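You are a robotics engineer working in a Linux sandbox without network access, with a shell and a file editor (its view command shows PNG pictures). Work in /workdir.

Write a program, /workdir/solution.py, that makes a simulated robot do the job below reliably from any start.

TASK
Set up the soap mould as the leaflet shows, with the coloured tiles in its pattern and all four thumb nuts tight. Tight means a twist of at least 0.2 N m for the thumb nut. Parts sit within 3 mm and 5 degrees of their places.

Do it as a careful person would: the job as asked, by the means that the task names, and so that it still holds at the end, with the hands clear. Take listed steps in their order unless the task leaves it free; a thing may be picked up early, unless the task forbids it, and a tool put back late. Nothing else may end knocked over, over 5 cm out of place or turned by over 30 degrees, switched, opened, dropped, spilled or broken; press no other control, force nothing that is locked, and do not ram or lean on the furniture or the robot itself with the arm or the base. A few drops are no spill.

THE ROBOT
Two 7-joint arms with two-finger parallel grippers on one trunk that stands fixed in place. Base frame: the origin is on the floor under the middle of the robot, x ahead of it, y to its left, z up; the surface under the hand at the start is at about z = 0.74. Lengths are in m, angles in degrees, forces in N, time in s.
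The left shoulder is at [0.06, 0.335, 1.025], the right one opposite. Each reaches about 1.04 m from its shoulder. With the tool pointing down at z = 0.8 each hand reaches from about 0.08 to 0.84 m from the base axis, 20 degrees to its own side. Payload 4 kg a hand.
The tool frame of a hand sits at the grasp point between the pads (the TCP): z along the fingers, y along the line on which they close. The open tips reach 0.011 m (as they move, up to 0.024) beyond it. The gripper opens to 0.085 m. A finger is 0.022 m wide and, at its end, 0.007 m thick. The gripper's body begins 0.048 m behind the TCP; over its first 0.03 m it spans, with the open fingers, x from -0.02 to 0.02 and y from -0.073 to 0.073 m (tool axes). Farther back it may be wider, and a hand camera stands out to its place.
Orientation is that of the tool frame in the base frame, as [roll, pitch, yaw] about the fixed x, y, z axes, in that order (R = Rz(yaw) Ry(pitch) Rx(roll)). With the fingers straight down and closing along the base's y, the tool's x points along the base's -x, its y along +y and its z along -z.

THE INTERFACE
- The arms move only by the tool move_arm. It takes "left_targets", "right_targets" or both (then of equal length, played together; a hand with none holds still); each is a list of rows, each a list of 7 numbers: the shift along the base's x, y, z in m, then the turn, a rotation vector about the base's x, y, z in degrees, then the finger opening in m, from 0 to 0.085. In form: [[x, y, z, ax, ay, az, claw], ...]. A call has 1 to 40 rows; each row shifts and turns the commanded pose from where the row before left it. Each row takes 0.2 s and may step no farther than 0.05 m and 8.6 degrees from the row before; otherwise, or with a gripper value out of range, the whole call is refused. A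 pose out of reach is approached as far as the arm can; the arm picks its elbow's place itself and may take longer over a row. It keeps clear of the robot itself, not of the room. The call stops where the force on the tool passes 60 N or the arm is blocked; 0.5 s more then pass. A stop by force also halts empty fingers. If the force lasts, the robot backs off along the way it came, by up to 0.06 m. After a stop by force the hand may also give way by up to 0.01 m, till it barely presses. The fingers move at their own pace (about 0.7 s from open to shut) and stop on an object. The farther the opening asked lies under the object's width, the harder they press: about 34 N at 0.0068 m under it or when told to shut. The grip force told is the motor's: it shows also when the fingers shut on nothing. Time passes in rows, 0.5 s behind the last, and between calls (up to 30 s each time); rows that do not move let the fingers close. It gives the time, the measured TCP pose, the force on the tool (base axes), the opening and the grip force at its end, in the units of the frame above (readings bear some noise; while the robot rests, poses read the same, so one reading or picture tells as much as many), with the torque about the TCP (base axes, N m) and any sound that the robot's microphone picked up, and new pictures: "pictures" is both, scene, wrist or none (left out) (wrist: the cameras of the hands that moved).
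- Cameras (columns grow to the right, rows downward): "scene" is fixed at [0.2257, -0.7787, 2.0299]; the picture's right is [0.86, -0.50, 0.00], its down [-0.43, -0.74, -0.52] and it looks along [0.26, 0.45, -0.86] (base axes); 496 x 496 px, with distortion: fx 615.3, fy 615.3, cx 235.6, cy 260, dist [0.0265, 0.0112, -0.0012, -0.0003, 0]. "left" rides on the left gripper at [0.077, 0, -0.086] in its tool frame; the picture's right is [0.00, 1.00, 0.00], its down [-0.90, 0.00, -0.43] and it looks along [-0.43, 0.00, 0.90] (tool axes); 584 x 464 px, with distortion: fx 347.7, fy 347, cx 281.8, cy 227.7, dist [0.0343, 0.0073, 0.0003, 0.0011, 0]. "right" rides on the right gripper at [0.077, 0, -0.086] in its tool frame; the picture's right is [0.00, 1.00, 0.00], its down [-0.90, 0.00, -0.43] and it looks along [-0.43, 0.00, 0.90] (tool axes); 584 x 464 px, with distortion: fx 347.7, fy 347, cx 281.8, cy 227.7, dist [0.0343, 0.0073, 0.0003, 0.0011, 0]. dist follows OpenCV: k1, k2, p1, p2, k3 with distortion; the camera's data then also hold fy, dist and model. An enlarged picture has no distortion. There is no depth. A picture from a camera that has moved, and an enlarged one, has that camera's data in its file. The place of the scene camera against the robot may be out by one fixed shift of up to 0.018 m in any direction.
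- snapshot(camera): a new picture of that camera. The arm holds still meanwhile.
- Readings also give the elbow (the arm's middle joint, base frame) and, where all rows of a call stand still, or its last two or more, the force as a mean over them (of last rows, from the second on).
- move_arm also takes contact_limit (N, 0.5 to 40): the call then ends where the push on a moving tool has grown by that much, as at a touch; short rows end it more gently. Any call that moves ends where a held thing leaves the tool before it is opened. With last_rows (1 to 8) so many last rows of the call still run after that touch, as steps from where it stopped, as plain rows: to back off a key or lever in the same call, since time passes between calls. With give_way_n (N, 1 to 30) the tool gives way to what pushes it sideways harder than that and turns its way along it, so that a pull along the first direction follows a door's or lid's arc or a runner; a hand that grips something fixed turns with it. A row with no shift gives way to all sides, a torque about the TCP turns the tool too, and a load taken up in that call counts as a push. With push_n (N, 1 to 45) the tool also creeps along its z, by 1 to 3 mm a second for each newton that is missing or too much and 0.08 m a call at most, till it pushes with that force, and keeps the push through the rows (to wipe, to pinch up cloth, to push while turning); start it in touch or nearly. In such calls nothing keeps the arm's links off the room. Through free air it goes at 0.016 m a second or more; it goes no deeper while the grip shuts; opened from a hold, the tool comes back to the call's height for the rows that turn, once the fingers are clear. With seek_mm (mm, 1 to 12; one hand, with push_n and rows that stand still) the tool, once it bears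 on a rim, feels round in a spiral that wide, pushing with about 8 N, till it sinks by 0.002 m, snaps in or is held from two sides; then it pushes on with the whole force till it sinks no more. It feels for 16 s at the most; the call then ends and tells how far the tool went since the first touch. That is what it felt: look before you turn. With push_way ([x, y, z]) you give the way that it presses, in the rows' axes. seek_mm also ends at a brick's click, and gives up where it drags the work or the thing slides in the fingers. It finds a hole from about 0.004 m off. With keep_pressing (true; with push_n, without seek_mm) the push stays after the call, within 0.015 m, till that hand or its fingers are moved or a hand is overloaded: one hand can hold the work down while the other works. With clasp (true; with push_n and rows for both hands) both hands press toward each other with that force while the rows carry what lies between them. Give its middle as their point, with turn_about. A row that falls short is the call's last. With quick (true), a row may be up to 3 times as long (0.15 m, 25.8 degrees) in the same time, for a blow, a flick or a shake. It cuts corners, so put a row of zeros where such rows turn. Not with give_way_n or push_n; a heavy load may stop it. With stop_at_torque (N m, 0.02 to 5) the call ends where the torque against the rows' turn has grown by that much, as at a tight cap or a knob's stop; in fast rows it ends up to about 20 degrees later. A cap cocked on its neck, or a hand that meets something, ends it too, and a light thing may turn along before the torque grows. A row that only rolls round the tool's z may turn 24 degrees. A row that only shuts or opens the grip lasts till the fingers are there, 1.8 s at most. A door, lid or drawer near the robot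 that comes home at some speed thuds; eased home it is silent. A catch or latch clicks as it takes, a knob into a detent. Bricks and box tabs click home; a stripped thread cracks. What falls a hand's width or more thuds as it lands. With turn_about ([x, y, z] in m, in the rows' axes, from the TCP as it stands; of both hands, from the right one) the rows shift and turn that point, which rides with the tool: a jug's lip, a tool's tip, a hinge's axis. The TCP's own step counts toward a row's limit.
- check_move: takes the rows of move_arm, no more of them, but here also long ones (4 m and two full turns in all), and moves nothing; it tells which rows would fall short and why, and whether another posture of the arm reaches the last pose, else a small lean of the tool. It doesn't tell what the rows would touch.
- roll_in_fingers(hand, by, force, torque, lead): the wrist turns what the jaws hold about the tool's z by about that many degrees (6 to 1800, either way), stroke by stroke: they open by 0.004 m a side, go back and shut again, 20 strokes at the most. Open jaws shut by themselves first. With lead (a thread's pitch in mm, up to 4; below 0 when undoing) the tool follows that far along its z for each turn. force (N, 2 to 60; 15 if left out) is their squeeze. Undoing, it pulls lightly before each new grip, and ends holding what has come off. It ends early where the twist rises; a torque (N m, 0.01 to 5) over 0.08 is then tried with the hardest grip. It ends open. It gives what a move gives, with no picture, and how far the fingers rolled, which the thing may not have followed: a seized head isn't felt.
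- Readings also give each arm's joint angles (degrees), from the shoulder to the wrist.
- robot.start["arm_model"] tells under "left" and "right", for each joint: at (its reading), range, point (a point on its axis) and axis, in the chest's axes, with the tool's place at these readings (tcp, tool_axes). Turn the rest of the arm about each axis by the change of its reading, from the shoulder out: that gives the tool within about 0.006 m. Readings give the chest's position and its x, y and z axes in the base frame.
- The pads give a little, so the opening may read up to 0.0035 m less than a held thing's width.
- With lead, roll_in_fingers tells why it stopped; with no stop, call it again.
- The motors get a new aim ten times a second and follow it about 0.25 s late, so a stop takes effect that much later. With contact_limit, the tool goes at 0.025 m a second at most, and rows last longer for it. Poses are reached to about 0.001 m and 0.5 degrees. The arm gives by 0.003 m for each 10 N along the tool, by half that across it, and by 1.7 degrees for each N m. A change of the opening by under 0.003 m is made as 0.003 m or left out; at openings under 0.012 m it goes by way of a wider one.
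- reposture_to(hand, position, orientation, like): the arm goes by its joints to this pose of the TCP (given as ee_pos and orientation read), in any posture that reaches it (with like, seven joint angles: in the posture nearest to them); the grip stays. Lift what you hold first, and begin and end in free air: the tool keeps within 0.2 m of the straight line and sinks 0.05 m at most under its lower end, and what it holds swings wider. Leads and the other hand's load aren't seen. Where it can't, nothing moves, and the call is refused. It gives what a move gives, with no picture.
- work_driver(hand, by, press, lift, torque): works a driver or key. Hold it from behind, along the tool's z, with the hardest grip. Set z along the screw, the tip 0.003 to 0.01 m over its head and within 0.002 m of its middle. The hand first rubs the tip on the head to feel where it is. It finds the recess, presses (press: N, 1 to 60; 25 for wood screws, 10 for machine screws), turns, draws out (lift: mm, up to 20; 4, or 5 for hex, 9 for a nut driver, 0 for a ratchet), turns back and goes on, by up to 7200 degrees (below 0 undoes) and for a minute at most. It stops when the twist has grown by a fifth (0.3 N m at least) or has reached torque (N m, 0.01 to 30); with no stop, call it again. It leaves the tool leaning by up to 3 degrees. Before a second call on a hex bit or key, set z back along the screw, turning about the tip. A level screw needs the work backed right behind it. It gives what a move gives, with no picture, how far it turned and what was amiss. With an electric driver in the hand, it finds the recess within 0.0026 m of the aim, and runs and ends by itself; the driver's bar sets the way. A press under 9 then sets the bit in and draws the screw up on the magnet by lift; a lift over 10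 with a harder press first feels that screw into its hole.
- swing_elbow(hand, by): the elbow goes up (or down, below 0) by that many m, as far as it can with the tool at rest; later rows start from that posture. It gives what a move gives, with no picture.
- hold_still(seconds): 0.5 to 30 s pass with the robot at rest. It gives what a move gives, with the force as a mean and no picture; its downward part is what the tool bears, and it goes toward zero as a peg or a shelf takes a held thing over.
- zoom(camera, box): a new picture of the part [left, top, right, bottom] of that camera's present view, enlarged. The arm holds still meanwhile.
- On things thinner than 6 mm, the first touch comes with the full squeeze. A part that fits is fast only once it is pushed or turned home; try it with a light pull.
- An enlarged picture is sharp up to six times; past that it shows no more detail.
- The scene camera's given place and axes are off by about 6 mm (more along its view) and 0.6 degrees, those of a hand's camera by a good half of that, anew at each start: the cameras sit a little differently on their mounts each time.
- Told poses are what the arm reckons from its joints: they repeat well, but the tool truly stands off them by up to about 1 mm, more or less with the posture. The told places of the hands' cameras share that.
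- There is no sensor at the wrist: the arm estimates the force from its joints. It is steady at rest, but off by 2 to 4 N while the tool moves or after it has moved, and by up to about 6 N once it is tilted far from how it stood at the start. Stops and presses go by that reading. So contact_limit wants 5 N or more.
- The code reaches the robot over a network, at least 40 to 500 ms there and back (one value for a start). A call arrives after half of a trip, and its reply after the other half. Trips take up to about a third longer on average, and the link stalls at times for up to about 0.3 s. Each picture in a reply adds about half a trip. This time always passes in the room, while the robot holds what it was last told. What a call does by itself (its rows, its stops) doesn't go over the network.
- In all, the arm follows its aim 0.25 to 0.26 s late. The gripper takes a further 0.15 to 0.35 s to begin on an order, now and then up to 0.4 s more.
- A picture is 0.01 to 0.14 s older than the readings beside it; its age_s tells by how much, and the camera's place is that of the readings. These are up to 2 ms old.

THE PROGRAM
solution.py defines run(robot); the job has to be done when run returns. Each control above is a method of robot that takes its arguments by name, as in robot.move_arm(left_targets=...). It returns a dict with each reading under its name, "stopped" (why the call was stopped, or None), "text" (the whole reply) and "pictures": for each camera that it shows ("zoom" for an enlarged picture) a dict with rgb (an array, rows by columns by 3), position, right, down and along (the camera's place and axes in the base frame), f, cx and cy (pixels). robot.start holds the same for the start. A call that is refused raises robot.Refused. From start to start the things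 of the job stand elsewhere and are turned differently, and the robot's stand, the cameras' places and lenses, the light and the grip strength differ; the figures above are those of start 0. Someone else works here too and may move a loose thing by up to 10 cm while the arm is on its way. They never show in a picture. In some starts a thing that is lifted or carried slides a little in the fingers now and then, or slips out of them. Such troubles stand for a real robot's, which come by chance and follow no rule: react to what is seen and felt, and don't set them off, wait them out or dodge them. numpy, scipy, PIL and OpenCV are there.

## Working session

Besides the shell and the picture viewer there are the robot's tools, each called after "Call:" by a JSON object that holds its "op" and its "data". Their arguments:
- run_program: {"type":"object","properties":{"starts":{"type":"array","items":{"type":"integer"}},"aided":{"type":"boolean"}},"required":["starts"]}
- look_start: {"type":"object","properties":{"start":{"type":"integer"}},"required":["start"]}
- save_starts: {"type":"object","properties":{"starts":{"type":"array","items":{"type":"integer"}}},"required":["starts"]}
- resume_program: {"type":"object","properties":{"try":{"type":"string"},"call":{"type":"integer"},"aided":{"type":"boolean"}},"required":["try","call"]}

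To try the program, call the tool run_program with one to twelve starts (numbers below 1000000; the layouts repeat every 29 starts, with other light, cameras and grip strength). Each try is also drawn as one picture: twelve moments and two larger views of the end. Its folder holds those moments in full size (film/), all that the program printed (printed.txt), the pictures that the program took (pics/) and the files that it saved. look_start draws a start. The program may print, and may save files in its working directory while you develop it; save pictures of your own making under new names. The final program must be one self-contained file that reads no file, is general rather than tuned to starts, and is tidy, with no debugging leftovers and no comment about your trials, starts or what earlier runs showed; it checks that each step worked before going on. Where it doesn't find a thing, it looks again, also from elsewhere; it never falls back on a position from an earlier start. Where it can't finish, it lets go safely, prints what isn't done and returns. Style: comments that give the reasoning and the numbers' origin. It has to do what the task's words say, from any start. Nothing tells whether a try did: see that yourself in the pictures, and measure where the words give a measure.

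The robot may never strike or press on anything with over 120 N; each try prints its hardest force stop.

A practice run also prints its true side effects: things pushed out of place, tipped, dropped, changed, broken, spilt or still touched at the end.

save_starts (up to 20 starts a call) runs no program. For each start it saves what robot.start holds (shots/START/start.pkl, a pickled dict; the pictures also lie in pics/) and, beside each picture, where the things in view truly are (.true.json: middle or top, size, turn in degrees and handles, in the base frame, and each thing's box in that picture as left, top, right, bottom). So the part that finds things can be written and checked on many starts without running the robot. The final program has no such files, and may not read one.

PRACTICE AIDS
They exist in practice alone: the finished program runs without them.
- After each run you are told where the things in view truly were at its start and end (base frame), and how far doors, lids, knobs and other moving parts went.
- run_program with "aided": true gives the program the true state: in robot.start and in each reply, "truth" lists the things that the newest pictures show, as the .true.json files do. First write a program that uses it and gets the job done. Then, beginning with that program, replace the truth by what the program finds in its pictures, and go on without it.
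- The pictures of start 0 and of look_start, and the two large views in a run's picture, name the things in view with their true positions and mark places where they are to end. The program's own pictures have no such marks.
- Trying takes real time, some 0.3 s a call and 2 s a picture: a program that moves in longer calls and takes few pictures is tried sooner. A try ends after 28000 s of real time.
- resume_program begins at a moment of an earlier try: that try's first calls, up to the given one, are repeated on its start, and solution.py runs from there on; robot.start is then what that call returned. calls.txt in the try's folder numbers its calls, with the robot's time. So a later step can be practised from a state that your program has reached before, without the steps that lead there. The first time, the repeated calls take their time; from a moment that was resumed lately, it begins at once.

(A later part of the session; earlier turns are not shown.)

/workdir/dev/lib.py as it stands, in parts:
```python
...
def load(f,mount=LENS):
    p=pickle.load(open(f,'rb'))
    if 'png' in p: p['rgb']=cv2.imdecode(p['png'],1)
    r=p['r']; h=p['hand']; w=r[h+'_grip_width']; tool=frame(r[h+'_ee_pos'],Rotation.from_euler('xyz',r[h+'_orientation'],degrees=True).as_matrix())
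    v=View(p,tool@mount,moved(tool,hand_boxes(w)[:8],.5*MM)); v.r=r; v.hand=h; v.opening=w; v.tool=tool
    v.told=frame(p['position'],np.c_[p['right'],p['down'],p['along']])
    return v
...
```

```bash
cd /workdir && cat src/70_job.py
```

```text
# --------------------------------------------------------------------- job

# Little sideways moves (mm, along and across the part) that feel for a pocket, a stud or a groove.
RING = [(1.6, 0), (0, 1.6), (-1.6, 0), (0, -1.6), (1.6, 0), (0, 0)]
CROSS = [(0, 1.5), (0, 0), (2.2, 0), (-2.2, 0), (0, 0), (0, -1.2), (0, 0)]
LINE = [(2.2, 0), (-2.2, 0), (0, 0)]
# Height over its seat at which a part meets the mould, how far aside it is landed, how it feels.
# A board that lands beside its grooves bears on both sides and is levelled by that.
ENTRY = {SIDE: (50.3, 0, RING), END: (40, -2.5, CROSS), SHORT: (40, -2.5, CROSS), LONG: (40, 0, LINE),
         **{kind: (3, 0, RING) for kind in TILES.values()}}
SEAT = 14.7     # the deck as the boards feel it; the pockets are 3 deep


class Slot:
    """A place on the base for one part; its seats are the ways round in which that may sit."""

    def __init__(self, kind, x, y, z, yaws):
        self.kind, self.part, self.done = kind, None, False
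        self.steps = self.troubles = 0
        self.tries = 0      # how often a part was brought to it
        self.rolled = 0     # degrees that a nut has been turned by
        self.seats = [flat(x * MM, y * MM, z * MM, yaw) for yaw in yaws]

    def vacate(self):
        """Count the part in this slot as loose again; returns it."""
        part, self.part, self.done, self.rolled = self.part, None, False, 0
        part.seat = None
        return part

    def __str__(self):
        x, y = self.seats[0][:2, 3] / MM
        return f"{self.kind.name} at ({x:.0f}, {y:.0f}) mm on the base"


def slots(pattern):
    """All places in the order of the leaflet's steps."""
    return [*(Slot(TILES[colour], x, y, SEAT - 3, (90, -90)) for colour, (x, y) in zip(pattern, POCKETS)),
            Slot(SIDE, 0, 70, SEAT, [180]), Slot(SIDE, 0, -70, SEAT, [0]),
            *(Slot(END, x, 0, SEAT, (90, -90)) for x, width in GROOVES if width > 10),
            *(Slot(SHORT, x, 0, SEAT, (90, -90)) for x, width in GROOVES if width < 10),
            Slot(LONG, 0, 0, SEAT, (0, 180)),
            *(Slot(NUT, x, y, SEAT + 40, range(0, 360, 90)) for x, y in STUDS)]


class Job(Hands):
    """The steps of the leaflet, their checks, and the way back from what goes wrong."""

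    doubtful = False        # whether something may have disturbed the parts that are fitted

    def survey(self):
        views = []
        for arm in self.arms:
            for sweep in SWEEPS:
                if arm.calibrate(more := self.sweep(arm, *sweep)):
                    views += more
                    break
            else:
                raise Trouble(f"the {arm.hand} camera shows nothing clearly")
        self.read_leaflet()
        missing = self.take_stock(views)
        for arm, sweep in itertools.product(self.arms, SWEEPS[1:]):
            if missing:
                note("missing", [kind.name for kind in missing])  #dev
                more = self.sweep(arm, *sweep)
                views += more
                missing = self.take_stock(more)
        if BASE in missing or RACK in missing:
            raise Trouble("the base or the rack is nowhere to be seen")
        self.map_ground(views)

    def read_leaflet(self):
        for place in ((0.62, -0.1, 1.08), (0.6, 0.08, 1.1), (0.68, -0.2, 1.06), (0.58, 0.0, 1.02)):
            view = self.look_from(self.arms[1], frame(place, leaning(0, (30, 0))))
            card = find_card(view)
            pattern = card is not None and read_pattern(view, card)
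            if pattern:
                self.card, self.slots = moved(card, CARD), slots(pattern)
                return
        raise Trouble("the leaflet cannot be read")

    def sight_base(self, views, hidden=()):
        """Measure the base anew in some views; the parts on it count as well.

        A camera misjudges distance by up to 3 mm. The base is kept on the table, and the
        pose that is returned, with that error, serves for judging the same views."""
        loose = [b for p in self.loose() for b in p.solids]
        T, share, count = fit(views, self.mould(), self.base.pose, spread((3, 3, 2), (0, 0, 1)), [*hidden, *loose])
        note("base", S(gap(self.base.pose, T)), share, count)  #dev
        if share < 0.6:
            self.base.state = "moved"
            raise Trouble("the base is no longer where it was")
        self.set_base(flat(*T[:2, 3], TABLE, heading(T)))
        return T

    def find_base(self):
        """Look for the base round where it was: by its colour, then by its edges alone."""
        views, old, mould = self.circle(self.base.middle, 0.4), self.base.pose, self.mould()
        masks = self.masks(BASE, views, self.base, *(p for p in self.parts if p.seat is not None))
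        found = propose(masks, BASE.outline, np.eye(3), lambda points: self.inland(points) > 0)
        # The base looks the same both ways round, and it cannot have turned that far.
        starts = [T @ flat(0, 0, 0, 180 * round(heading(inv(T) @ old) / 180)) for T, _ in found[:3]]
        starts += [old @ flat(x, y, 0, yaw) for x, y, yaw in itertools.product(*[(0, -0.06, 0.06)] * 2, (0, -16, 16))]
        for T in starts:
            for mm, degrees in ((35, 9), (6, 2)):
                T, share, _ = fit(views, mould, T, spread((mm, mm, 0), (0, 0, degrees)))
            note("base?", S(gap(old, T)), share)  #dev
            if share > 0.7:
                self.set_base(T)
                self.base.state = "known"
                return
        raise Trouble("the base is nowhere to be seen")

    def slide_base(self):
        """Slide the base by two of its studs until the hands can work all over it."""
        slide = self.best_slide()
        if slide is None:
            raise Trouble("there is no room to slide the base nearer")
        shift, tools, swept, in_way = slide
        note("===== slide", shift, [str(p) for p in in_way])  #dev
        if in_way:
            return self.relay(in_way[0], (), swept)
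        holds, hands = [inv(self.base.pose) @ tool for tool in tools], []
        try:
            for arm, hold in zip(self.arms, holds):
                self.travel(arm, self.raised(self.base.pose @ hold), STUD + 2 * PLAY, alone=not hands)
                self.sight_base([arm.look()], hands)
                arm.aim = arm.pose
                arm.go(self.base.pose @ hold, contact_limit=10)
                arm.grip(0.0)
                note("stud", arm.opening, S(gap(self.base.pose @ hold, arm.pose)))  #dev
                if abs(arm.opening - STUD) > 2 * MM:
                    raise Trouble("the stud is not between the fingers")
                hands += moved(arm.pose, hand_boxes(STUD))
            # The base slides at about 8 N; much more means that it has met something.
            start, n = arm.pose, int(np.ceil(norm(shift) / 0.004))
            for count in np.diff([*range(0, n, 40), n]):
                rows = [[*map(float, shift / n), 0, 0, 0, 0.0]] * count
                if arm.link.call("move_arm", left_targets=rows, right_targets=rows, contact_limit=25)["stopped"]:
                    break
            self.set_base(shifted(self.base.pose, (arm.pose - start)[:3, 3] * (1, 1, 0)))
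            note("slid", (arm.pose - start)[:3, 3] * 1e3, [a.reading("contact_force") for a in self.arms])  #dev
        finally:
            for arm in self.arms:
                arm.aim = arm.pose
                arm.grip(STUD + 2 * PLAY)
            for arm in self.arms:
                arm.move(self.raised(shifted(arm.pose, UP * 0.06)))
        self.park(self.arms[0])
        self.sight_base([arm.look()])

    def advance(self, slot):
        """Take the next step toward filling a slot."""
        if slot.part is not None:
            return self.tighten(slot)
        # What has fallen on the base has to go first.
        deck = moved(self.base.pose, [box((-128, -88, 0), (128, 88, 200))])
        on_base = [p for p in self.loose() if clearance(p.solids, deck) < 0]
        if self.doubtful and not on_base:
            return self.audit()
        loose = [p for p in on_base or self.loose() if p.kind is slot.kind]
        if on_base and not loose:
            return self.relay(on_base[0], ())
        if not loose:
            return self.parts.append(Part(slot.kind, self.rack.pose, "moved"))
        loose.sort(key=lambda p: norm(p.middle - self.base.middle))
        ways = self.fitting_grips(loose[0], slot)
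        if on_base and (not ways or self.snag(loose[0]) is not None):
            return self.relay(loose[0], ())
        if self.shortfall(self.base.pose) > 0.008 and (slot.kind is NUT or not ways):
            return self.slide_base()
        if not ways:
            around = moved(self.base.pose @ slot.seats[0], [slot.kind.hull], 0.03)
            if slot.kind.tile and (wall := self.wall_at(around)):
                return self.relay(wall.vacate(), (), around)
            raise Trouble("no hand has room at the seat")
        picks = [(self.best_pick(p, ways) if p.upright else None, p) for p in loose]
        best, part = min(picks, key=lambda pick: (pick[0] or (1000 + (not pick[1].upright),))[0])
        if part.state == "seen" and (part.kind is END or not part.upright or levelled(part.kind, part.pose)[1]):
            return self.inspect(part)
        if not part.upright:
            passing = self.passing_grips(part, slot)
            best = self.best_pick(part, passing)
            if best is None:
                return self.relay(part, passing)
        elif best is None:
            return self.relay(part, ways)
        _, arm, grip = best
        self.pick(arm, part, grip)
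        if not grip.proper:
            arm = self.hand_over(arm)
        effort, seat = self.fitting(arm, part, arm.way, slot)
        if effort == np.inf:
            return self.set_aside(arm, ways)
        slot.tries += 1
        if part.kind is NUT:
            self.set_on_stud(arm, seat)
        else:
            self.insert(arm, seat, 1.0 if slot.tries % 2 else 1.6)
        self.let_go(arm, arm.way.width + 10 * MM)
        part.state = "fallen"       # until it is seen to sit right
        self.doubtful |= part.kind is LONG      # it has met all the short dividers on its way in
        if part.kind is not NUT and not self.confirm(arm, part, seat):
            raise Trouble(f"the {part} does not sit right")
        self.count_in(slot, part, seat)

    def count_in(self, slot, part, seat):
        part.seat, part.pose, part.state = seat, self.base.pose @ seat, "known"
        slot.part, slot.done = part, part.kind is not NUT

    def height(self, arm, seat):
        """How high the held part is over its seat."""
        return (inv(self.base.pose @ seat) @ arm.pose @ arm.held)[2, 3]

    def gauge(self, arm, view, doubt):
        """The held part's pose in the tool frame, as a view shows it."""
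        T = arm.pose @ arm.held
        seen, share, _ = fit([view], arm.part.kind.shape, T, doubt)
        note("in hand", S(gap(T, seen)), share)  #dev
        return inv(arm.pose) @ seen if share > 0.6 else arm.held

    def tipped(self, arm, view):
        """Whether the held nut has tipped about the closing line; a level one reads 2 degrees at most."""
        T = arm.pose @ arm.held @ flat(0, 0, 0, heading(inv(arm.held)))
        for doubt in (spread((6, 0.5, 8), (0, 8, 0)), spread((3, 0.5, 3), (0, 4, 0))):
            T = fit([view], NUT.shape, T, doubt)[0]
        note("tipped", np.degrees(np.arcsin(T[:3, 2] @ arm.pose[:3, 0])))  #dev
        return abs(T[:3, 2] @ arm.pose[:3, 0]) > np.sin(np.radians(7))

    def hover(self, arm, seat, height, aside=0.0):
        """Look at seat and part from above, then hold the part still over the seat."""
        self.travel(arm, self.raised(self.base.pose @ seat @ inv(arm.held), arm.load))
        view = arm.look()
        if arm.part.kind.tile:
            # A round boss may squeeze along the pads, and any part may have slid down in them.
            arm.held = self.gauge(arm, view, spread((6, 0.5, 9), (0, 5, 3)))
        elif arm.part.kind is NUT:
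            if self.tipped(arm, view):
                raise Trouble("the nut has tipped in the fingers")
            # From one view a slide down and a shift aside look alike; under 2.6 mm it is taken for a shift.
            slid = self.gauge(arm, view, spread((0, 0, 12), 0))
            arm.held = slid if gap(arm.held, slid)[2] < -2.6 * MM else self.gauge(arm, view, spread((4, 4, 0), 0))
        self.sight_base([view], moved(arm.pose, arm.load, 2 * MM))
        arm.aim = arm.pose
        arm.settle(self.base.pose @ seat @ frame((0, aside * MM, height)) @ inv(arm.held))

    def lower(self, arm, seat, height, step, limit):
        """Go down till the held part is at a height over its seat; returns whether it met something."""
        return bool(arm.go(shifted(arm.aim, UP * (height - self.height(arm, seat))), step=step, contact_limit=limit))

    def insert(self, arm, seat, width):
        """Bring the held tile or board down into its seat, feeling for it; it stays in the fingers.

        width: a factor on the sideways moves."""
        kind = arm.part.kind
        entry, aside, pattern = ENTRY[kind]
        entry *= MM
        # A part that has slid hangs lower than reckoned, by up to 16 mm.
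        self.hover(arm, seat, entry + 0.018, aside)
        over = arm.aim
        touched = self.lower(arm, seat, entry - 0.0035, 0.0015, 7)
        slid = max(0.0, self.height(arm, seat) - entry)
        note("land", touched, (self.height(arm, seat) - entry) * 1e3, arm.reading("contact_force"))  #dev
        # The arm gives 0.3 mm for each N: 2.5 mm too deep keep it pressing with about 8 N.
        middle = frame((*over[:2, 3], arm.aim[2, 3] - 0.0025 * touched), over[:3, :3])
        axes = (self.base.pose @ seat)[:3, :3]
        arm.go(middle, *(shifted(middle, axes @ (width * x, width * y - aside, -1.5 * (k + 1) / len(pattern)) * MM)
                         for k, (x, y) in enumerate(pattern)), step=0.0011)
        note("swept", (self.height(arm, seat) - entry) * 1e3, (arm.pose[2, 3] - arm.aim[2, 3]) * 1e3, arm.reading("contact_force"))  #dev
        if kind.tile:
            return
        touched = self.lower(arm, seat, 0.004, 0.004, 10) or self.lower(arm, seat, -0.004, 0.0015, 10)
        note("bottom", touched, self.height(arm, seat) * 1e3, arm.reading("contact_force"))  #dev
        # A board that is held up at one end tips in the fingers, and stops 15 mm high or more.
        if self.height(arm, seat) - slid > 0.009:
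            raise Trouble(f"the {kind.name} does not go in")
        if kind in (SIDE, END):
            # The play is taken out outward, which leaves the most room for what comes between.
            outward = self.base.pose[:3, :3] @ unit(seat[:3, 3] * (1, 1, 0))
            arm.go(shifted(arm.aim, outward * 0.0018 + UP * 0.003 * (not touched)), step=0.001)

    def set_on_stud(self, arm, seat):
        """Bring the held nut down to the start of the thread; it stays in the fingers."""
        def height():
            # It may have slid down between the pads, or been driven up by the push.
            arm.held = self.gauge(arm, arm.look(), spread((0, 0, 12), 0))
            note("nut at", self.height(arm, seat) * 1e3, S(gap(self.base.pose @ seat @ inv(arm.held), arm.pose)))  #dev
            return self.height(arm, seat) / MM

        self.hover(arm, seat, 0.024)
        self.lower(arm, seat, 0.003, 0.0015, 7)
        # The nut meets the stud's tip 10 mm over its seat, and the thread at 6 mm.
        if (mm := height()) > 7.8:
            arm.go(rest=1, push_n=8, seek_mm=4)
            mm = height()
        if not 3.5 < mm < 7.8:
            raise Trouble("the nut does not go on")

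    def sits(self, views, part, seat):
        """Whether some views show a part in its seat, well within the 3 mm and 5 degrees allowed."""
        place = self.sight_base(views, moved(self.base.pose @ seat, [part.kind.hull], 3 * MM)) @ seat
        doubt = spread(2, 2 * (part.kind is not NUT))
        T, share, count = fit(views, part.kind.shape, place, doubt, self.screens(part), wide=False)
        note("seated", part, S(gap(place, T)), share, count)  #dev
        # Even a board with one end up on the rim matches with three quarters of its edges.
        return share > (0.75 if part.kind.tile else 0.85) and (np.abs(gap(place, T)) < spread(2.3, 3)).all()

    def confirm(self, arm, part, seat):
        """See whether a part that was just let go sits right."""
        place = self.base.pose @ seat
        middle, views = put(place, part.kind.hull[0][:3, 3]), [arm.look()]
        if not part.kind.tile:
            # The camera has looked along the board; its height shows only from aside.
            across = unit(np.cross(views[0].eye - middle, UP))
            poses = sorted(self.lookouts(arm, middle, 0.26), key=lambda T: abs(arm.wound(T) - arm.wound_now) / 4000
                           - min(0.12, abs(((T @ LENS)[:3, 3] - middle) @ across)))
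            views += [self.look_from(arm, T) for T in poses[:1]]
        return self.sits(views, part, seat) or self.sits(self.circle(middle, 0.26), part, seat)

    def audit(self):
        """See that the tiles and boards still sit right; one that is found elsewhere counts as loose."""
        views = self.circle(self.base.middle, 0.3, 4)
        base = self.sight_base(views)
        for slot in [slot for slot in self.slots if slot.done and slot.kind is not NUT]:
            part = slot.part
            _, share, count = fit(views, part.kind.shape, base @ part.seat, spread(2, 2), self.screens(part), wide=False)
            note("audit", slot, share, count)  #dev
            # A part in its seat matches with 0.76 of its edges or more; 5 mm off, with about 0.55.
            if share < 0.7 and count > 40 and (T := self.locate(part, views, np.inf)) is not None:
                if norm(put(T, part.kind.hull[0][:3, 3]) - part.middle) > 3 * MM:
                    slot.vacate()
                    part.pose, part.state = T, "moved"
        self.doubtful = False

    def wring(self, arm, tool):
        """Turn a nut on with the hardest grip; returns whether it proved tight.

        The wrist's torque reading swings by about 0.1 N m, so a single stop at 0.3 proves
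        little, but three do. The last strokes go on until the pads slip or 0.45 is read."""
        def stroke(limit):
            arm.aim = arm.pose
            arm.move(tool, rest=1)
            arm.grip(0.0)
            stopped = arm.go(*(tool @ frame(rot=turn("z", a)) for a in range(3, 37, 3)), stop_at_torque=limit)
            arm.grip(NUT.width + 2 * PLAY)
            note("stroke", limit, bool(stopped))  #dev
            return bool(stopped)

        stops = []
        while stops.count(True) < 3:
            stops.append(stroke(0.3))
            if stops.count(False) == 3:
                return False
        for _ in range(3):
            stroke(0.45)
        return True

    def tighten(self, slot):
        """Turn a nut that stands on its stud down until it is tight."""
        nut = slot.part
        ways = self.fitting_grips(nut, slot)
        if not ways:
            raise Trouble("no hand has room at the nut")
        _, arm, grip = ways[0]
        nut.seat = self.fitting(arm, nut, grip, slot)[1]
        note("===== tighten", arm.hand)  #dev
        self.travel(arm, self.raised(self.base.pose @ nut.seat @ grip.tool), grip.opening)
        self.sight_base([arm.look()], grown(nut.bulk, 5 * MM))
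        try:
            self.close_on(arm, nut, grip, UP)
        except Trouble:
            slot.vacate().state = "fallen"
            raise
        arm.part, nut.state = None, "known"
        tool, tight = nut.pose @ grip.tool, False
        arm.grip(grip.opening)
        for _ in range(6):
            # The hand follows the thread down by up to 2.5 mm, and its tips must stay off the side.
            arm.aim = arm.pose
            arm.settle(frame(tool[:3, 3] + 0.0025 * UP, leaning(twist_and_lean(arm.pose)[0])), 0.6 * MM)
            reply = arm.link.call("roll_in_fingers", hand=arm.hand, by=900, force=15, torque=0.25, lead=1.0)
            slot.rolled += reply["fingers rolled"]
            note("rolled", reply["fingers rolled"], bool(reply["stopped"]), S(gap(tool, arm.pose)))  #dev
            # It takes six turns; after that a weak grip may slip without the rise being felt.
            if (reply["stopped"] or slot.rolled > 2400) and (tight := self.wring(arm, tool)):
                break
        arm.aim = arm.pose
        arm.move(self.raised(shifted(arm.aim, UP * 0.06)), rest=1)
        slot.done = self.confirm(arm, nut, nut.seat) and tight
        if not slot.done:
            raise Trouble("the nut is not tight yet")

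    def recover(self):
        """Empty the hands, and find what is not where it was."""
        for arm in self.arms:
            arm.untangle()
            if arm.part is not None:
                self.set_aside(arm)
        if self.base.state == "moved":
            self.find_base()
        while lost := [p for p in self.parts if p.state in ("moved", "fallen")]:
            self.doubtful |= lost[0].state == "fallen"
            self.check_seats(lost[0], self.find_again(lost[0]))

    def check_seats(self, part, views):
        """Count a part as fitted if it has dropped right into a place for it."""
        for slot in self.vacant(part.kind):
            seat = min(slot.seats, key=lambda seat: norm(gap(self.base.pose @ seat, part.pose)[3:]))
            off = inv(self.base.pose @ seat) @ part.pose
            # A nut that stands less than 8 mm over its seat is on the thread.
            if off[2, 2] > 0.97 and norm(off[:2, 3]) < 0.02 and (
                    norm(off[:2, 3]) < 4 * MM and off[2, 3] < 8 * MM if part.kind is NUT else self.sits(views, part, seat)):
                return self.count_in(slot, part, seat)

    def assemble(self):
        """Work on the first slot that is not done, again and again."""
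        while slot := next((slot for slot in self.slots if not slot.done), None):
            if slot.steps > 40 or slot.troubles > 9:
                raise Trouble(f"the {slot} could not be fitted")
            if not slot.steps:  #dev
                checkpoint(self)  #dev
            slot.steps += 1
            try:
                self.recover()
                if not slot.done:
                    self.advance(slot)
            except Trouble as trouble:
                print(f"{slot}: {trouble}")
                note("TROUBLE", trouble)  #dev
                slot.troubles += 1

    def finish(self):
        """Leave the hands empty and clear of the work."""
        for arm in self.arms:
            with contextlib.suppress(Trouble):
                if arm.part is not None:
                    self.set_aside(arm)
            with contextlib.suppress(Trouble):
                if arm.part is not None:
                    arm.go(shifted(arm.pose, -UP * 0.3), step=0.005, contact_limit=8)
                    self.let_go(arm, arm.way.opening)
            with contextlib.suppress(Trouble):
                self.park(arm)


def run(robot):
    job = Job(robot)
    try:
        job.survey()
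        job.assemble()
        print("The mould is set up and its nuts are tight.")
    except Trouble as trouble:
        print(f"Given up: {trouble}.")
        print("Not done:", "; ".join(str(slot) for slot in job.slots if not slot.done) or "all of it")
    finally:
        job.finish()
```

```bash
cd /workdir && cat src/40_scene.py && cat dev/main10.py dev/harness.py dev/st.py
```

```text
# ------------------------------------------------------------------- scene

# The part of the table that the arms can work on, in cells of 1 cm.
CELLS = np.stack([*np.meshgrid(np.arange(0.2, 1.0, 0.01), np.arange(-0.8, 0.8, 0.01), indexing="ij"),
                  np.full((80, 160), TABLE)], -1)


def table_tone(views):
    """The table's tone in a camera: the commonest one in the middle of the work area."""
    spots = CELLS[28:64, 20:140].reshape(-1, 3)
    tones = np.concatenate([sample(v.own_tone, v.pixels(spots[v.sees(spots)])) for v in views])
    tone = np.median(tones, 0)
    for _ in range(3):
        apart = np.abs(tones - tone)[:, :2].max(1)
        tone = np.median(tones[apart <= max(0.05, apart.min())], 0)
    return tone


def sliding(T, mm, degrees):
    """The doubt of a pose that may have slid and turned on the table."""
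    upright = np.arange(3) == np.abs(T[2, :3]).argmax()
    return spread(mm * ~upright, degrees * upright)


def levelled(kind, T):
    """A pose set level on the table or the rack if it nearly lies so, and whether it does not."""
    k = np.abs(T[2, :3]).argmax()
    spin = np.cross(T[:3, k] * np.sign(T[2, k]), UP)
    centre, half = kind.hull
    middle = (T @ centre)[:3, 3]
    for floor in (TABLE, TABLE + RACK.size[2]):
        if norm(spin) < np.radians(2.5) and abs(middle[2] - half[k] - floor) < 3 * MM:
            rot = Rotation.from_rotvec(spin).as_matrix() @ T[:3, :3]
            return frame((*middle[:2], floor + half[k]), rot) @ inv(centre), False
    return T, True


class Scene:
    """What is known of the things on the table, and how they are found in views."""

    def __init__(self):
        self.parts, self.slots, self.base, self.rack, self.card = [], [], None, None, []
        self.ground = np.zeros(CELLS.shape[:2])       # distance to the table's rim or a strange thing

    def things(self, *but):
        """All that lies in a known place."""
        parts = [p for p in self.parts if p.state in ("seen", "known")]
        return [p for p in (self.base, self.rack, *parts) if p is not None and p not in but]

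    def loose(self, *but):
        return [p for p in self.things(self.base, self.rack, *but) if p.seat is None]

    def vacant(self, kind):
        return [slot for slot in self.slots if slot.kind is kind and slot.part is None]

    def obstacles(self, point, *but, within=0.36):
        near = [p for p in self.things(*but) if norm(p.middle - point) < within]
        return grown(self.card, 8 * MM) + [b for p in near for b in p.bulk]

    def screens(self, *but):
        """The boxes that may hide an edge."""
        return [b for p in self.things(*but) for b in grown(p.solids, -0.15 * MM)]

    def mould(self):
        return BASE.shape.joined([(p.kind.shape, p.seat) for p in self.parts if p.seat is not None])

    def set_base(self, T):
        self.base.pose = T
        for p in self.parts:
            if p.seat is not None:
                p.pose = T @ p.seat

    def map_ground(self, views):
        spots = CELLS.reshape(-1, 3)
        known = np.zeros(len(spots), bool)
        for p in self.things():
            known |= (np.abs(put(inv(p.pose @ p.kind.hull[0]), spots)) < p.kind.hull[1] + 0.025).all(1)
        bare = np.zeros(len(spots), bool)
        for view in views:
            bare |= view.sees(spots) & (sample(tinted(view.tone, None), view.pixels(spots)) < 0)
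        bare, known = bare.reshape(CELLS.shape[:2]), known.reshape(CELLS.shape[:2])
        # The table's front rim runs across the robot: its rows are the ones that are mostly bare.
        table = ndimage.binary_closing(bare | known, iterations=2)
        table[:np.argmax((bare | known)[:, 30:130].mean(1) > 0.7)] = False
        labels, _ = ndimage.label(table)
        table = ndimage.binary_fill_holes(labels == np.bincount(labels[table]).argmax())
        self.ground = ndimage.distance_transform_edt(table) * 0.01

    def inland(self, points):
        """How far points lie inside the free part of the table."""
        at = (np.asarray(points)[..., :2] - CELLS[0, 0, :2]) / 0.01
        return ndimage.map_coordinates(self.ground, np.moveaxis(at, -1, 0), order=1)

    def masks(self, kind, views, *but):
        """Each view with where it shows the kind's colour; 0 where a known thing is in the way."""
        known = self.things(*but)
        alike = {"brass": ("brass", "yellow", "wood")}.get(kind.tint, (kind.tint,))
        tiles = [p for p in known if p.kind.tile and p.seat is not None]
        tall = [b for p in known if p.kind not in (BASE, RACK) and p not in tiles for b in p.bulk]
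        same = [b for p in known if p.kind.tint in alike and p.kind is not BASE for b in p.bulk]
        masks = []
        for view in views:
            mask = tinted(view.tone, kind.tint)
            if kind.tint in ("wood", "brass") and self.rack is not None:
                # The rack's hue lies close to that of shaded wood, which then counts for less.
                mask[view.covered(self.rack.solids) & (view.tone[..., 2] < -0.2) & (mask > 0)] *= 0.3
            blind = view.covered(tall) & (mask < 0) | view.covered(grown(same, 2 * MM) + grown(self.card, 6 * MM))
            if self.base in known and BASE.tint in alike:
                on_it = [b for p in self.parts if p.seat is not None for b in grown(p.bulk, -1.5 * MM)]
                blind |= view.covered(grown(self.base.bulk, 2 * MM)) & ~view.covered(on_it)
            if self.ground.any():
                # The floor beside the table is as pale as a divider.
                pixels = np.stack(np.meshgrid(*(np.arange(0, n, 4) for n in view.size)), -1)
                off = np.uint8(self.inland(view.on_level(pixels, TABLE)) < 0.012)
                blind |= cv2.resize(off, view.size, interpolation=cv2.INTER_NEAREST).astype(bool) & (mask > 0)
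            mask[blind] = 0
            masks.append((view, mask))
        return masks

    def sharpen(self, kind, views, T, *but, doubt=(4, 4), count=2):
        """Fit a thing, each way round, to the edges in the views nearest to it; returns pose and share.

        What lies level on the table or the rack is held so; all else is free to tilt.
        doubt: in mm and degrees."""
        middle = put(T, kind.hull[0][:3, 3])
        views = sorted((v for v in views if v.sees(middle[None], margin=5)[0]),
                       key=lambda v: norm(v.eye - middle))[:count] or views
        fits = []
        # No board comes to stand on its head.
        for flip in [kind.flips[0], *(flip for flip in kind.flips[1:] if (T @ flip)[2, 2] > -0.8)]:
            start, free = levelled(kind, T @ flip)
            for play in (doubt, (3, 3))[:1 + free]:
                doubts = spread(*play) if free else sliding(start, *play)
                pose, share, edges = fit(views, kind.shape, start, doubts, self.screens(*but))
                start, free = levelled(kind, pose)
            # A way round that shows few edges must not win just because these few all match.
            fits.append((edges * (share - 0.5), start, share))
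        note("    flips", kind.name, [round(f[2], 2) for f in fits])  #dev
        return max(fits, key=lambda f: f[0])[1:]

    def crowding(self, kind, T, *but):
        """How deep a thing at T would cut into the others; no two take up the same room."""
        return -clearance(moved(T, kind.shape.boxes), [b for p in self.things(self.rack, *but) for b in p.solids])

    def find(self, kind, views):
        """The pose of a thing of a kind that lies as it was laid out and is not known yet, or None."""
        def allowed(points):
            return ((points > CELLS[0, 0]) & (points < CELLS[-1, -1]))[:, :2].all(1)

        # The ways to lie (roll, lift, tilt): boards may rest on the rack or on its rim.
        rests = {END: [(0, 0.008, 7), (90, 0.018, 12)], SHORT: [(0, 0.008, 0)], LONG: [(0, 0.008, 0)]}
        masks = self.masks(kind, views)
        found = [(good - lift, T) for roll, lift, tilt in rests.get(kind, [(0, 0, 0)])
                 for T, good in propose(masks, kind.outline, turn("x", roll), allowed, lift, tilt)]
        found = sorted((f for f in found if self.crowding(kind, f[1]) < 5 * MM), key=lambda f: -f[0])
        fits = [(good, *self.sharpen(kind, views, T)) for good, T in found[:3] if good > max(0.4, found[0][0] - 0.12)]
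        good, T, share = max(fits, key=lambda f: f[0] + f[2], default=(0, None, 0))
        note("  found", kind.name, good, share, T is None or T[:3, 3])  #dev
        return T if good + share > 1.3 else None

    def locate(self, part, views, within):
        """The pose of a part that may lie anyhow, within some distance of where it was; or None."""
        def allowed(points):
            return (self.inland(points) > 0) & (np.hypot(*(points - part.middle)[:, :2].T) < within)

        def rated(T):
            T, share = self.sharpen(kind, views, T, part, doubt=(6, 10), count=4)
            total, most = kind.outline.match(masks, T[None, :3, :3], T[None, :3, 3], 2 * MM)
            match = total[0] / max(most[0] + 6, 28) + share + snugness(views, kind.shape, T, self.screens(part))
            sunk = max(self.crowding(kind, T, part), TABLE - put(T, kind.shape.points)[:, 2].min())
            # A fit that is free to tilt always matches a little better than a level one.
            return match - 0.1 * levelled(kind, T)[1] - np.clip(sunk / MM / 10 - 0.2, 0, 0.4), T

        if not views:
            return None
        kind, masks = part.kind, self.masks(part.kind, views, part)
        # It rests on the table, or tilted on something that is as high as the studs at most.
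        rests = [(turn("y", 90), 0, 0), *((turn("x", roll), 0, 0) for roll in kind.rolls),
                 *((turn("x", roll), STUD_TOP * MM, 45) for roll in kind.rolls if roll % 90 == 0)]
        found = [f for rest, lift, tilt in rests for f in sorted(
            propose(masks, kind.outline, rest, allowed, lift, tilt), key=lambda f: -f[1])[:2]]
        least = max([0.35, *(good - 0.25 for _, good in found)])
        starts = [part.pose, *(T for T, good in found if good > least)]
        starts += [T for slot in self.vacant(kind) if allowed((T := self.base.pose @ slot.seats[0])[None, :3, 3])[0]]
        fits = sorted(map(rated, starts), key=lambda f: -f[0])
        score, T = max([fits[0], *(rated(T) for _, T in fits[:2])], key=lambda f: f[0])
        note("  located", kind.name, score, T[:3, 3], T[2, :3], len(starts))  #dev
        self.score = score  #dev
        if kind is NUT:
            # It has no heading of its own: its x axis is set level and, if it lies flat, along the base.
            x, y, _ = (np.cross(UP, T[:3, 2]) if abs(T[2, 2]) < 0.95 else self.base.pose[:3, 0]) @ T[:3, :3]
            T = T @ kind.spun("z", np.degrees(np.arctan2(y, x)))
        # Each of the three measures gives 0.7 to 1 for the part itself.
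        return T if score > 1.9 else None

    def review(self, views):
        """Check what some views show of the things that a falling part may have pushed."""
        for part in (self.base, self.rack, *self.loose()):
            shape = self.mould() if part is self.base else part.kind.shape
            others = self.screens(part, *(p for p in self.parts if part is self.base and p.seat is not None))
            seen = [v for v in views if v.sees(part.middle[None], margin=20)[0]]
            T, share, count = fit(seen, shape, part.pose, sliding(part.pose, 2, 1), others, wide=False)
            if count < 40 or share > 0.8:
                continue
            for play in ((20, 8), (4, 2)):
                T, better, _ = fit(seen, shape, T, sliding(T, *play), others)
            note("review", part, share, better, S(gap(part.pose, T)))  #dev
            if better > max(0.75, share + 0.1):
                self.set_base(T) if part is self.base else setattr(part, "pose", T)
            elif share < 0.6 and part in self.parts:
                part.state = "moved"

    def take_stock(self, views):
        """Look for all that is still missing in the views; returns the kinds that are left."""
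        if self.base is None:
            T = self.find(BASE, views)
            self.base = None if T is None else Part(BASE, T)
        if self.rack is None and (T := self.find(RACK, views)) is not None:
            # The rack's plate looks the same both ways round; the dividers in its slots do not.
            ways = [[(kind, *self.sharpen(kind, views, R @ slot, doubt=(3, 4))) for kind, slot in SLOTS]
                    for R in (T, T @ RACK.spun("z", 180))]
            k = np.argmax([sum(share for *_, share in way) for way in ways])
            note("  rack", [[round(w[2], 2) for w in way] for way in ways])  #dev
            self.rack = Part(RACK, T @ RACK.spun("z", 180 * k))
            self.parts += [Part(kind, pose) for kind, pose, share in ways[k] if share > 0.65]
        for kind in self.missing():
            if kind in self.missing() and (T := self.find(kind, views)) is not None:
                self.parts.append(Part(kind, T))
        return self.missing() + [BASE] * (self.base is None) + [RACK] * (self.rack is None)

    def missing(self):
        left = list(KIT)
        for part in self.parts:
            if part.kind in left:
                left.remove(part.kind)
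        return left


class Enough(Exception):
    pass


class Dropper(Job):
    def hover(self, arm, seat, height, aside=0.0):
        slot = self.slots.index(next(s for s in self.slots if not s.done))
        if self.plan[slot]:
            part, k = arm.part, self.plan[slot].pop()
            self.park(self.other(arm))
            arm.aim = arm.pose
            goal = self.raised(self.base.pose @ seat @ inv(arm.held), arm.load)
            poses = arm.path(self.low_route(arm, goal) or self.route(arm, goal))
            n = min(max(1, int(k * len(poses))), len(poses))
            arm.move(*poses[:max(0, n - 6)])
            rows = []
            for i, to in list(enumerate(poses))[max(0, n - 6):n + 2]:
                spin = Rotation.from_matrix(to[:3, :3] @ arm.aim[:3, :3].T).as_rotvec(degrees=True)
                rows.append([*(to[:3, 3] - arm.aim[:3, 3]), *spin, 0 if i < n - 2 else arm.way.width + 0.008])
                arm.aim = to
            arm.part, arm.claw = None, arm.way.width + 0.008
            arm.play(rows)
            arm.grip(0.0)
            part.pose, part.state = arm.pose @ arm.held, "fallen"
            note("===== DROP", part, k, part.middle, put(inv(self.base.pose), part.middle) * 1e3)
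            self.slots[slot].troubles = 0
            raise Gone("dropped")
        super().hover(arm, seat, height, aside)

    def tighten(self, slot):
        slot.done = True

    def pick(self, *a):
        checkpoint(self)
        super().pick(*a)

    def audit(self):
        checkpoint(self)
        super().audit()

    def find_again(self, part):
        checkpoint(self)
        try:
            return super().find_again(part)
        except Trouble:
            self.lost += 1
            if self.lost > 1 or part.kind is NUT and len(self.vacant(NUT)) == 1:
                raise Enough
            raise


def run(robot):
    import io, sys
    job = Dropper(robot)
    rng = np.random.default_rng(int(np.asarray(robot.start["pictures"]["left"]["rgb"]).sum()))
    some = lambda p: [rng.uniform(0, 0.3) if rng.uniform() < 0.4 else rng.uniform(0.3, 1.1)] * (rng.uniform() < p)
    job.plan = [some(p) for p in [0.05] * 8 + [0.3] * 2 + [0.6] * 2 + [0.6] * 4] + [[rng.uniform(0.75, 1.1), rng.uniform(0, 0.9)][int(rng.uniform() < 0.5):] for _ in range(4)]
    job.lost = 0
    out = "done"
    with contextlib.redirect_stdout(io.StringIO()):
        try:
            job.survey()
            job.assemble()
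        except (Trouble, Enough) as trouble:
            out = f"Given up: {trouble!r}."
        finally:
            job.finish()
    print(out)


# ---- dev harness
import pickle as _pickle, time as _time
class _Spy:
    def __init__(s,robot):
        s._r=robot; s.start=robot.start; s.Refused=robot.Refused; s.n=0; s.f=open('calls.log','w'); s.last=dict(robot.start); s.tag=''
        _pickle.dump(dict(robot.start),open('start.pkl','wb'))
    def __getattr__(s,name):
        def f(**k):
            r=getattr(s._r,name)(**k); s.n+=1; s.last.update(r)
            h='left' if ('left_targets' in k or k.get('hand')=='left' or k.get('camera')=='left') else 'right'
            o={a:(b if not a.endswith('targets') else len(b)) for a,b in k.items()}
            L=s.last
            s.f.write(f"{s.n} t={L['time_s']} {name} {o} -> {L[h+'_ee_pos']} {L[h+'_orientation']} F{L[h+'_contact_force']} T{L[h+'_ft_torque']} w{L[h+'_grip_width']} g{L[h+'_grip_force']} q7={L[h+'_joint angles'][6]} {r.get('stopped') or ''}")
            ex={a:b for a,b in r.items() if a not in s.start and a not in('truth',) and 'allow a turn' not in a}
            s.f.write(f" {ex if ex else ''}\n"); s.f.flush()
            for c,p in r.get('pictures',{}).items():
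                p=dict(p); p['hand']=h; p['r']={a:b for a,b in L.items() if a not in('pictures','text','arm_model')}
                p['png']=cv2.imencode('.png',p.pop('rgb'))[1]
                _pickle.dump(p,open(f'p{s.n:04d}.pkl','wb'))
            return r
        return f
def S(d): return np.round(np.asarray(d)*[1e3,1e3,1e3,57.3,57.3,57.3],2)
_run=run
_spy=None
def note(*a):
    _spy.f.write('   # '+' '.join(str(np.round(x,2 if np.abs(x).max()>1.2 or np.size(x)==3 else 4).tolist() if isinstance(x,(np.ndarray,np.floating,float)) else x) for x in a)+'\n'); _spy.f.flush()
def run(robot):
    global _spy
    _spy=_Spy(robot); t=_time.time()
    try: _run(_spy)
    finally: note('real time',_time.time()-t)
class _P(_pickle.Pickler):
    def persistent_id(s,o):
        if isinstance(o,Kind): return ('k',o.name)
        if isinstance(o,Link): return ('l',)
        if isinstance(o,type) and globals().get(o.__name__) is o and o.__name__ in ('Scene','Planner','Arm','Part','View','Grip','Shape','Job','Slot','Hands','Dropper'): return ('c',o.__name__)
def checkpoint(b):
    with open(f'state{_spy.n:04d}.pkl','wb') as f: _P(f).dump(b)
    note('checkpoint',_spy.n)
def restore(robot,path):
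    link=Link(robot)
    class U(_pickle.Unpickler):
        def persistent_load(s,p):
            if p[0]=='l': return link
            if p[0]=='c': return globals()[p[1]]
            return [k for k in (BASE,RACK,SIDE,END,SHORT,LONG,NUT,*TILES.values()) if k.name==p[1]][0]
    return U(open(path,'rb')).load()
import lib
from lib import *
class _Rb:
    def __init__(s,d): s.start=pickle.load(open(d+'/start.pkl','rb'))
def rdir(r): return glob.glob(f'/workdir/runs/{r.replace("_","_start")}*')[0]
def state(r,n):
    d=rdir(r); f=max(f for f in glob.glob(d+'/state*.pkl') if int(f[-8:-4])<=n); link=Link(_Rb(d))
    class U(pickle.Unpickler):
        def persistent_load(s,p):
            if p[0]=='l': return link
            if p[0]=='c': return getattr(lib,p[1].replace('Dropper','Job'))
            return [k for k in (BASE,RACK,SIDE,END,SHORT,LONG,NUT,*TILES.values()) if k.name==p[1]][0]
    return U(open(f,'rb')).load()
def pic(r,n,job):
    f=f'{rdir(r)}/p{n:04d}.pkl'; h=pickle.load(open(f,'rb'))['hand']; a=job.arms[h=='right']
    v=load(f,a.mount); v.table=a.table; return v
def save(ims,cols=2,names=None,scale=1): mont(ims,'/workdir/dev/v/a.png',cols,names or ['']*len(ims),scale)
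```

```bash
cd /workdir/dev && ./ev 034_156 830 1100 150 | grep -v flips | head -70
```

```text
830  offered [-0.9, 0.67, 0.27, 0.33, -0.29, -0.0] 1.0
833  grip 0.026 [0.13, 0.02, 0.15, 0.14, 0.28, -0.05]
840  ===== DROP thumb nut 0.6493 [0.54, -0.15, 0.84] [100.35, -50.23, 99.84]
840  TROUBLE dropped
898  inspect thumb nut True
898  TROUBLE the thumb nut is nowhere to be seen
907  ===== pick thumb nut right 0 False 0.015
910  sight [-0.46, 0.0, 0.19, 0.0, 0.0, 0.0] [1.0]
913  grip 0.0148 [0.19, -0.21, 0.33, 0.1, -0.1, 0.15]
920  offered [-1.54, 3.7, 1.68, -0.38, 0.04, -0.0] 1.0
923  grip 0.0252 [-0.06, -0.25, 0.52, -0.0, 0.02, -0.0]
961  inspect thumb nut [-0.42, -0.11, 0.0, 0.0, 0.0, -0.0]
961  ===== pick thumb nut right 0 True 0.026
963  sight [-0.08, 0.02, 0.0, 0.0, 0.0, 0.0] [1.0]
966  grip 0.0257 [0.07, 0.57, 0.61, 0.1, 0.1, 0.09]
970  ===== DROP thumb nut 0.5652 [0.64, -0.22, 0.78] [174.81, 46.05, 38.9]
970  TROUBLE dropped
985  inspect thumb nut [0.03, -0.11, 0.0, 0.0, 0.0, -0.0]
994  ===== pick thumb nut left 24 False 0.026
997  sight [0.15, -0.59, 0.0, 0.0, 0.0, 0.0] [1.0]
1000  grip 0.026 [0.14, -0.55, -0.15, 0.06, 0.1, 0.09]
1002  TROUBLE the thumb nut slipped out of the left hand
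1017  inspect thumb nut [-0.28, 0.0, 0.41, 0.0, -0.56, 0.0]
1028  ===== pick thumb nut right 12 False 0.015
1030  sight [0.73, 0.0, -0.08, 0.0, 0.0, 0.0] [1.0]
1033  grip 0.0148 [0.11, -0.08, 0.1, 0.19, 0.0, 0.05]
1034  set down thumb nut [0.44, -0.11, 0.75] 0.0
1040  stands [-0.91, 0.0, 0.2, 0.0, 0.36, -0.0] 1.0
1055  inspect thumb nut [-0.21, 0.0, 0.05, 0.0, -0.33, 0.0]
1064  ===== pick thumb nut left 0 False 0.015
1067  sight [0.9, 0.0, 0.78, 0.0, 0.0, 0.0] [1.0]
1070  grip 0.0151 [0.13, 0.14, 0.43, 0.0, 0.1, -0.18]
1076  offered [-2.7, -0.79, 0.43, -0.16, 0.07, -0.0] 0.9655
1079  grip 0.0257 [0.15, -0.08, 0.03, 0.2, -0.26, -0.07]
```

```bash
cd /workdir/dev && ./ev 034_156 1079 1500 150 | grep -v flips | head -50; ls ../runs/034_start156 | grep -v pkl; cat ../runs/034_start156/printed.txt | tail; ./lg 034_156 840 900 170 | grep -E "located|review|inspect" 
```

```text
1079  grip 0.0257 [0.15, -0.08, 0.03, 0.2, -0.26, -0.07]
calls.log
calls.txt
film
film.png
pics
printed.txt
solution.py
done
   #   located thumb nut 1.82 [0.67, 0.08, 0.79] [0.49, -0.44, 0.75] 10
   #   located thumb nut 1.34 [0.6, -0.08, 0.79] [0.7, 0.23, 0.67] 9
   #   located thumb nut 1.81 [0.66, 0.06, 0.8] [0.02, -0.01, 1.0] 6
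   #   located thumb nut 1.93 [0.6, -0.07, 0.81] [0.52, 0.8, 0.29] 16
   #   located thumb nut 1.23 [0.6, -0.08, 0.81] [-0.01, 1.0, 0.04] 2
   # inspect thumb nut True
```

```bash
cd /workdir/dev && grep -n "KIT" ../src/*.py; ./ev 034_156 600 842 150 | grep -v flips | grep -E "nut|TROUBLE|DROP" | head -50; python - <<'E'
import json,glob
for s in (11,):
    for f in glob.glob(f'/workdir/shots/{s}/pics/*.true.json'):
        d=json.load(open(f)); print(f,[ (t.get('name')) for t in (d if isinstance(d,list) else d.get('things',[]))])
E
```

```text
../src/20_parts.py:150:KIT = [SIDE] * 2 + [END] * 2 + [SHORT] * 3 + [LONG] + [*TILES.values()] * 2 + [NUT] * 4
../src/40_scene.py:234:        left = list(KIT)
602  inspect thumb nut [0.33, 0.05, 0.0, 0.0, 0.0, -0.0]
612  ===== pick thumb nut right 0 True 0.026
630  ===== pick thumb nut right 12 True 0.026
636  set down thumb nut [0.44, -0.12, 0.74] 120.0
656  inspect thumb nut [0.05, -0.21, 0.0, 0.0, 0.0, -0.0]
665  ===== pick thumb nut left 0 True 0.026
674  ===== DROP thumb nut 0.2021 [0.47, -0.06, 0.82] [8.06, -120.13, 78.1]
674  TROUBLE dropped
691  inspect thumb nut [0.09, -0.17, -0.17, -0.49, -1.58, -2.03]
702  ===== pick thumb nut right 0 True 0.026
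708  set down thumb nut [0.44, -0.12, 0.74] 30.0
730  inspect thumb nut [0.14, 0.02, 0.0, -0.0, 0.0, 0.0]
739  ===== pick thumb nut left 0 True 0.026
749  ===== DROP thumb nut 0.8292 [0.67, 0.11, 0.83] [-156.5, 80.82, 94.9]
749  TROUBLE dropped
764  inspect thumb nut [0.19, -0.2, 0.0, 0.0, 0.0, 0.0]
776  ===== pick thumb nut left 0 True 0.026
793  ===== pick thumb nut right 24 False 0.026
801  TROUBLE the thumb nut could not be gripped: it is not between the fingers
817  inspect thumb nut [-0.18, -0.28, 0.0, -0.0, 0.0, 0.0]
817  ===== pick thumb nut right 24 False 0.026
840  ===== DROP thumb nut 0.6493 [0.54, -0.15, 0.84] [100.35, -50.23, 99.84]
840  TROUBLE dropped
/workdir/shots/11/pics/000_scene.true.json ['soap mould base', 'mould tile', 'mould tile', 'mould tile', 'mould tile', 'mould tile', 'mould tile', 'mould tile', 'mould tile', 'grooved side', 'grooved side', 'end board', 'end board', 'short divider', 'short divider', 'short divider']
/workdir/shots/11/pics/000_right.true.json ['soap mould base', 'mould tile', 'mould tile', 'mould tile', 'mould tile', 'mould tile', 'mould tile', 'mould tile', 'mould tile', 'grooved side', 'grooved side', 'end board', 'end board', 'short divider', 'short divider', 'short divider']
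/workdir/shots/11/pics/000_left.true.json ['soap mould base', 'mould tile', 'mould tile', 'mould tile', 'mould tile', 'mould tile', 'mould tile', 'mould tile', 'mould tile', 'grooved side', 'grooved side', 'end board', 'end board', 'short divider', 'short divider', 'short divider']
```

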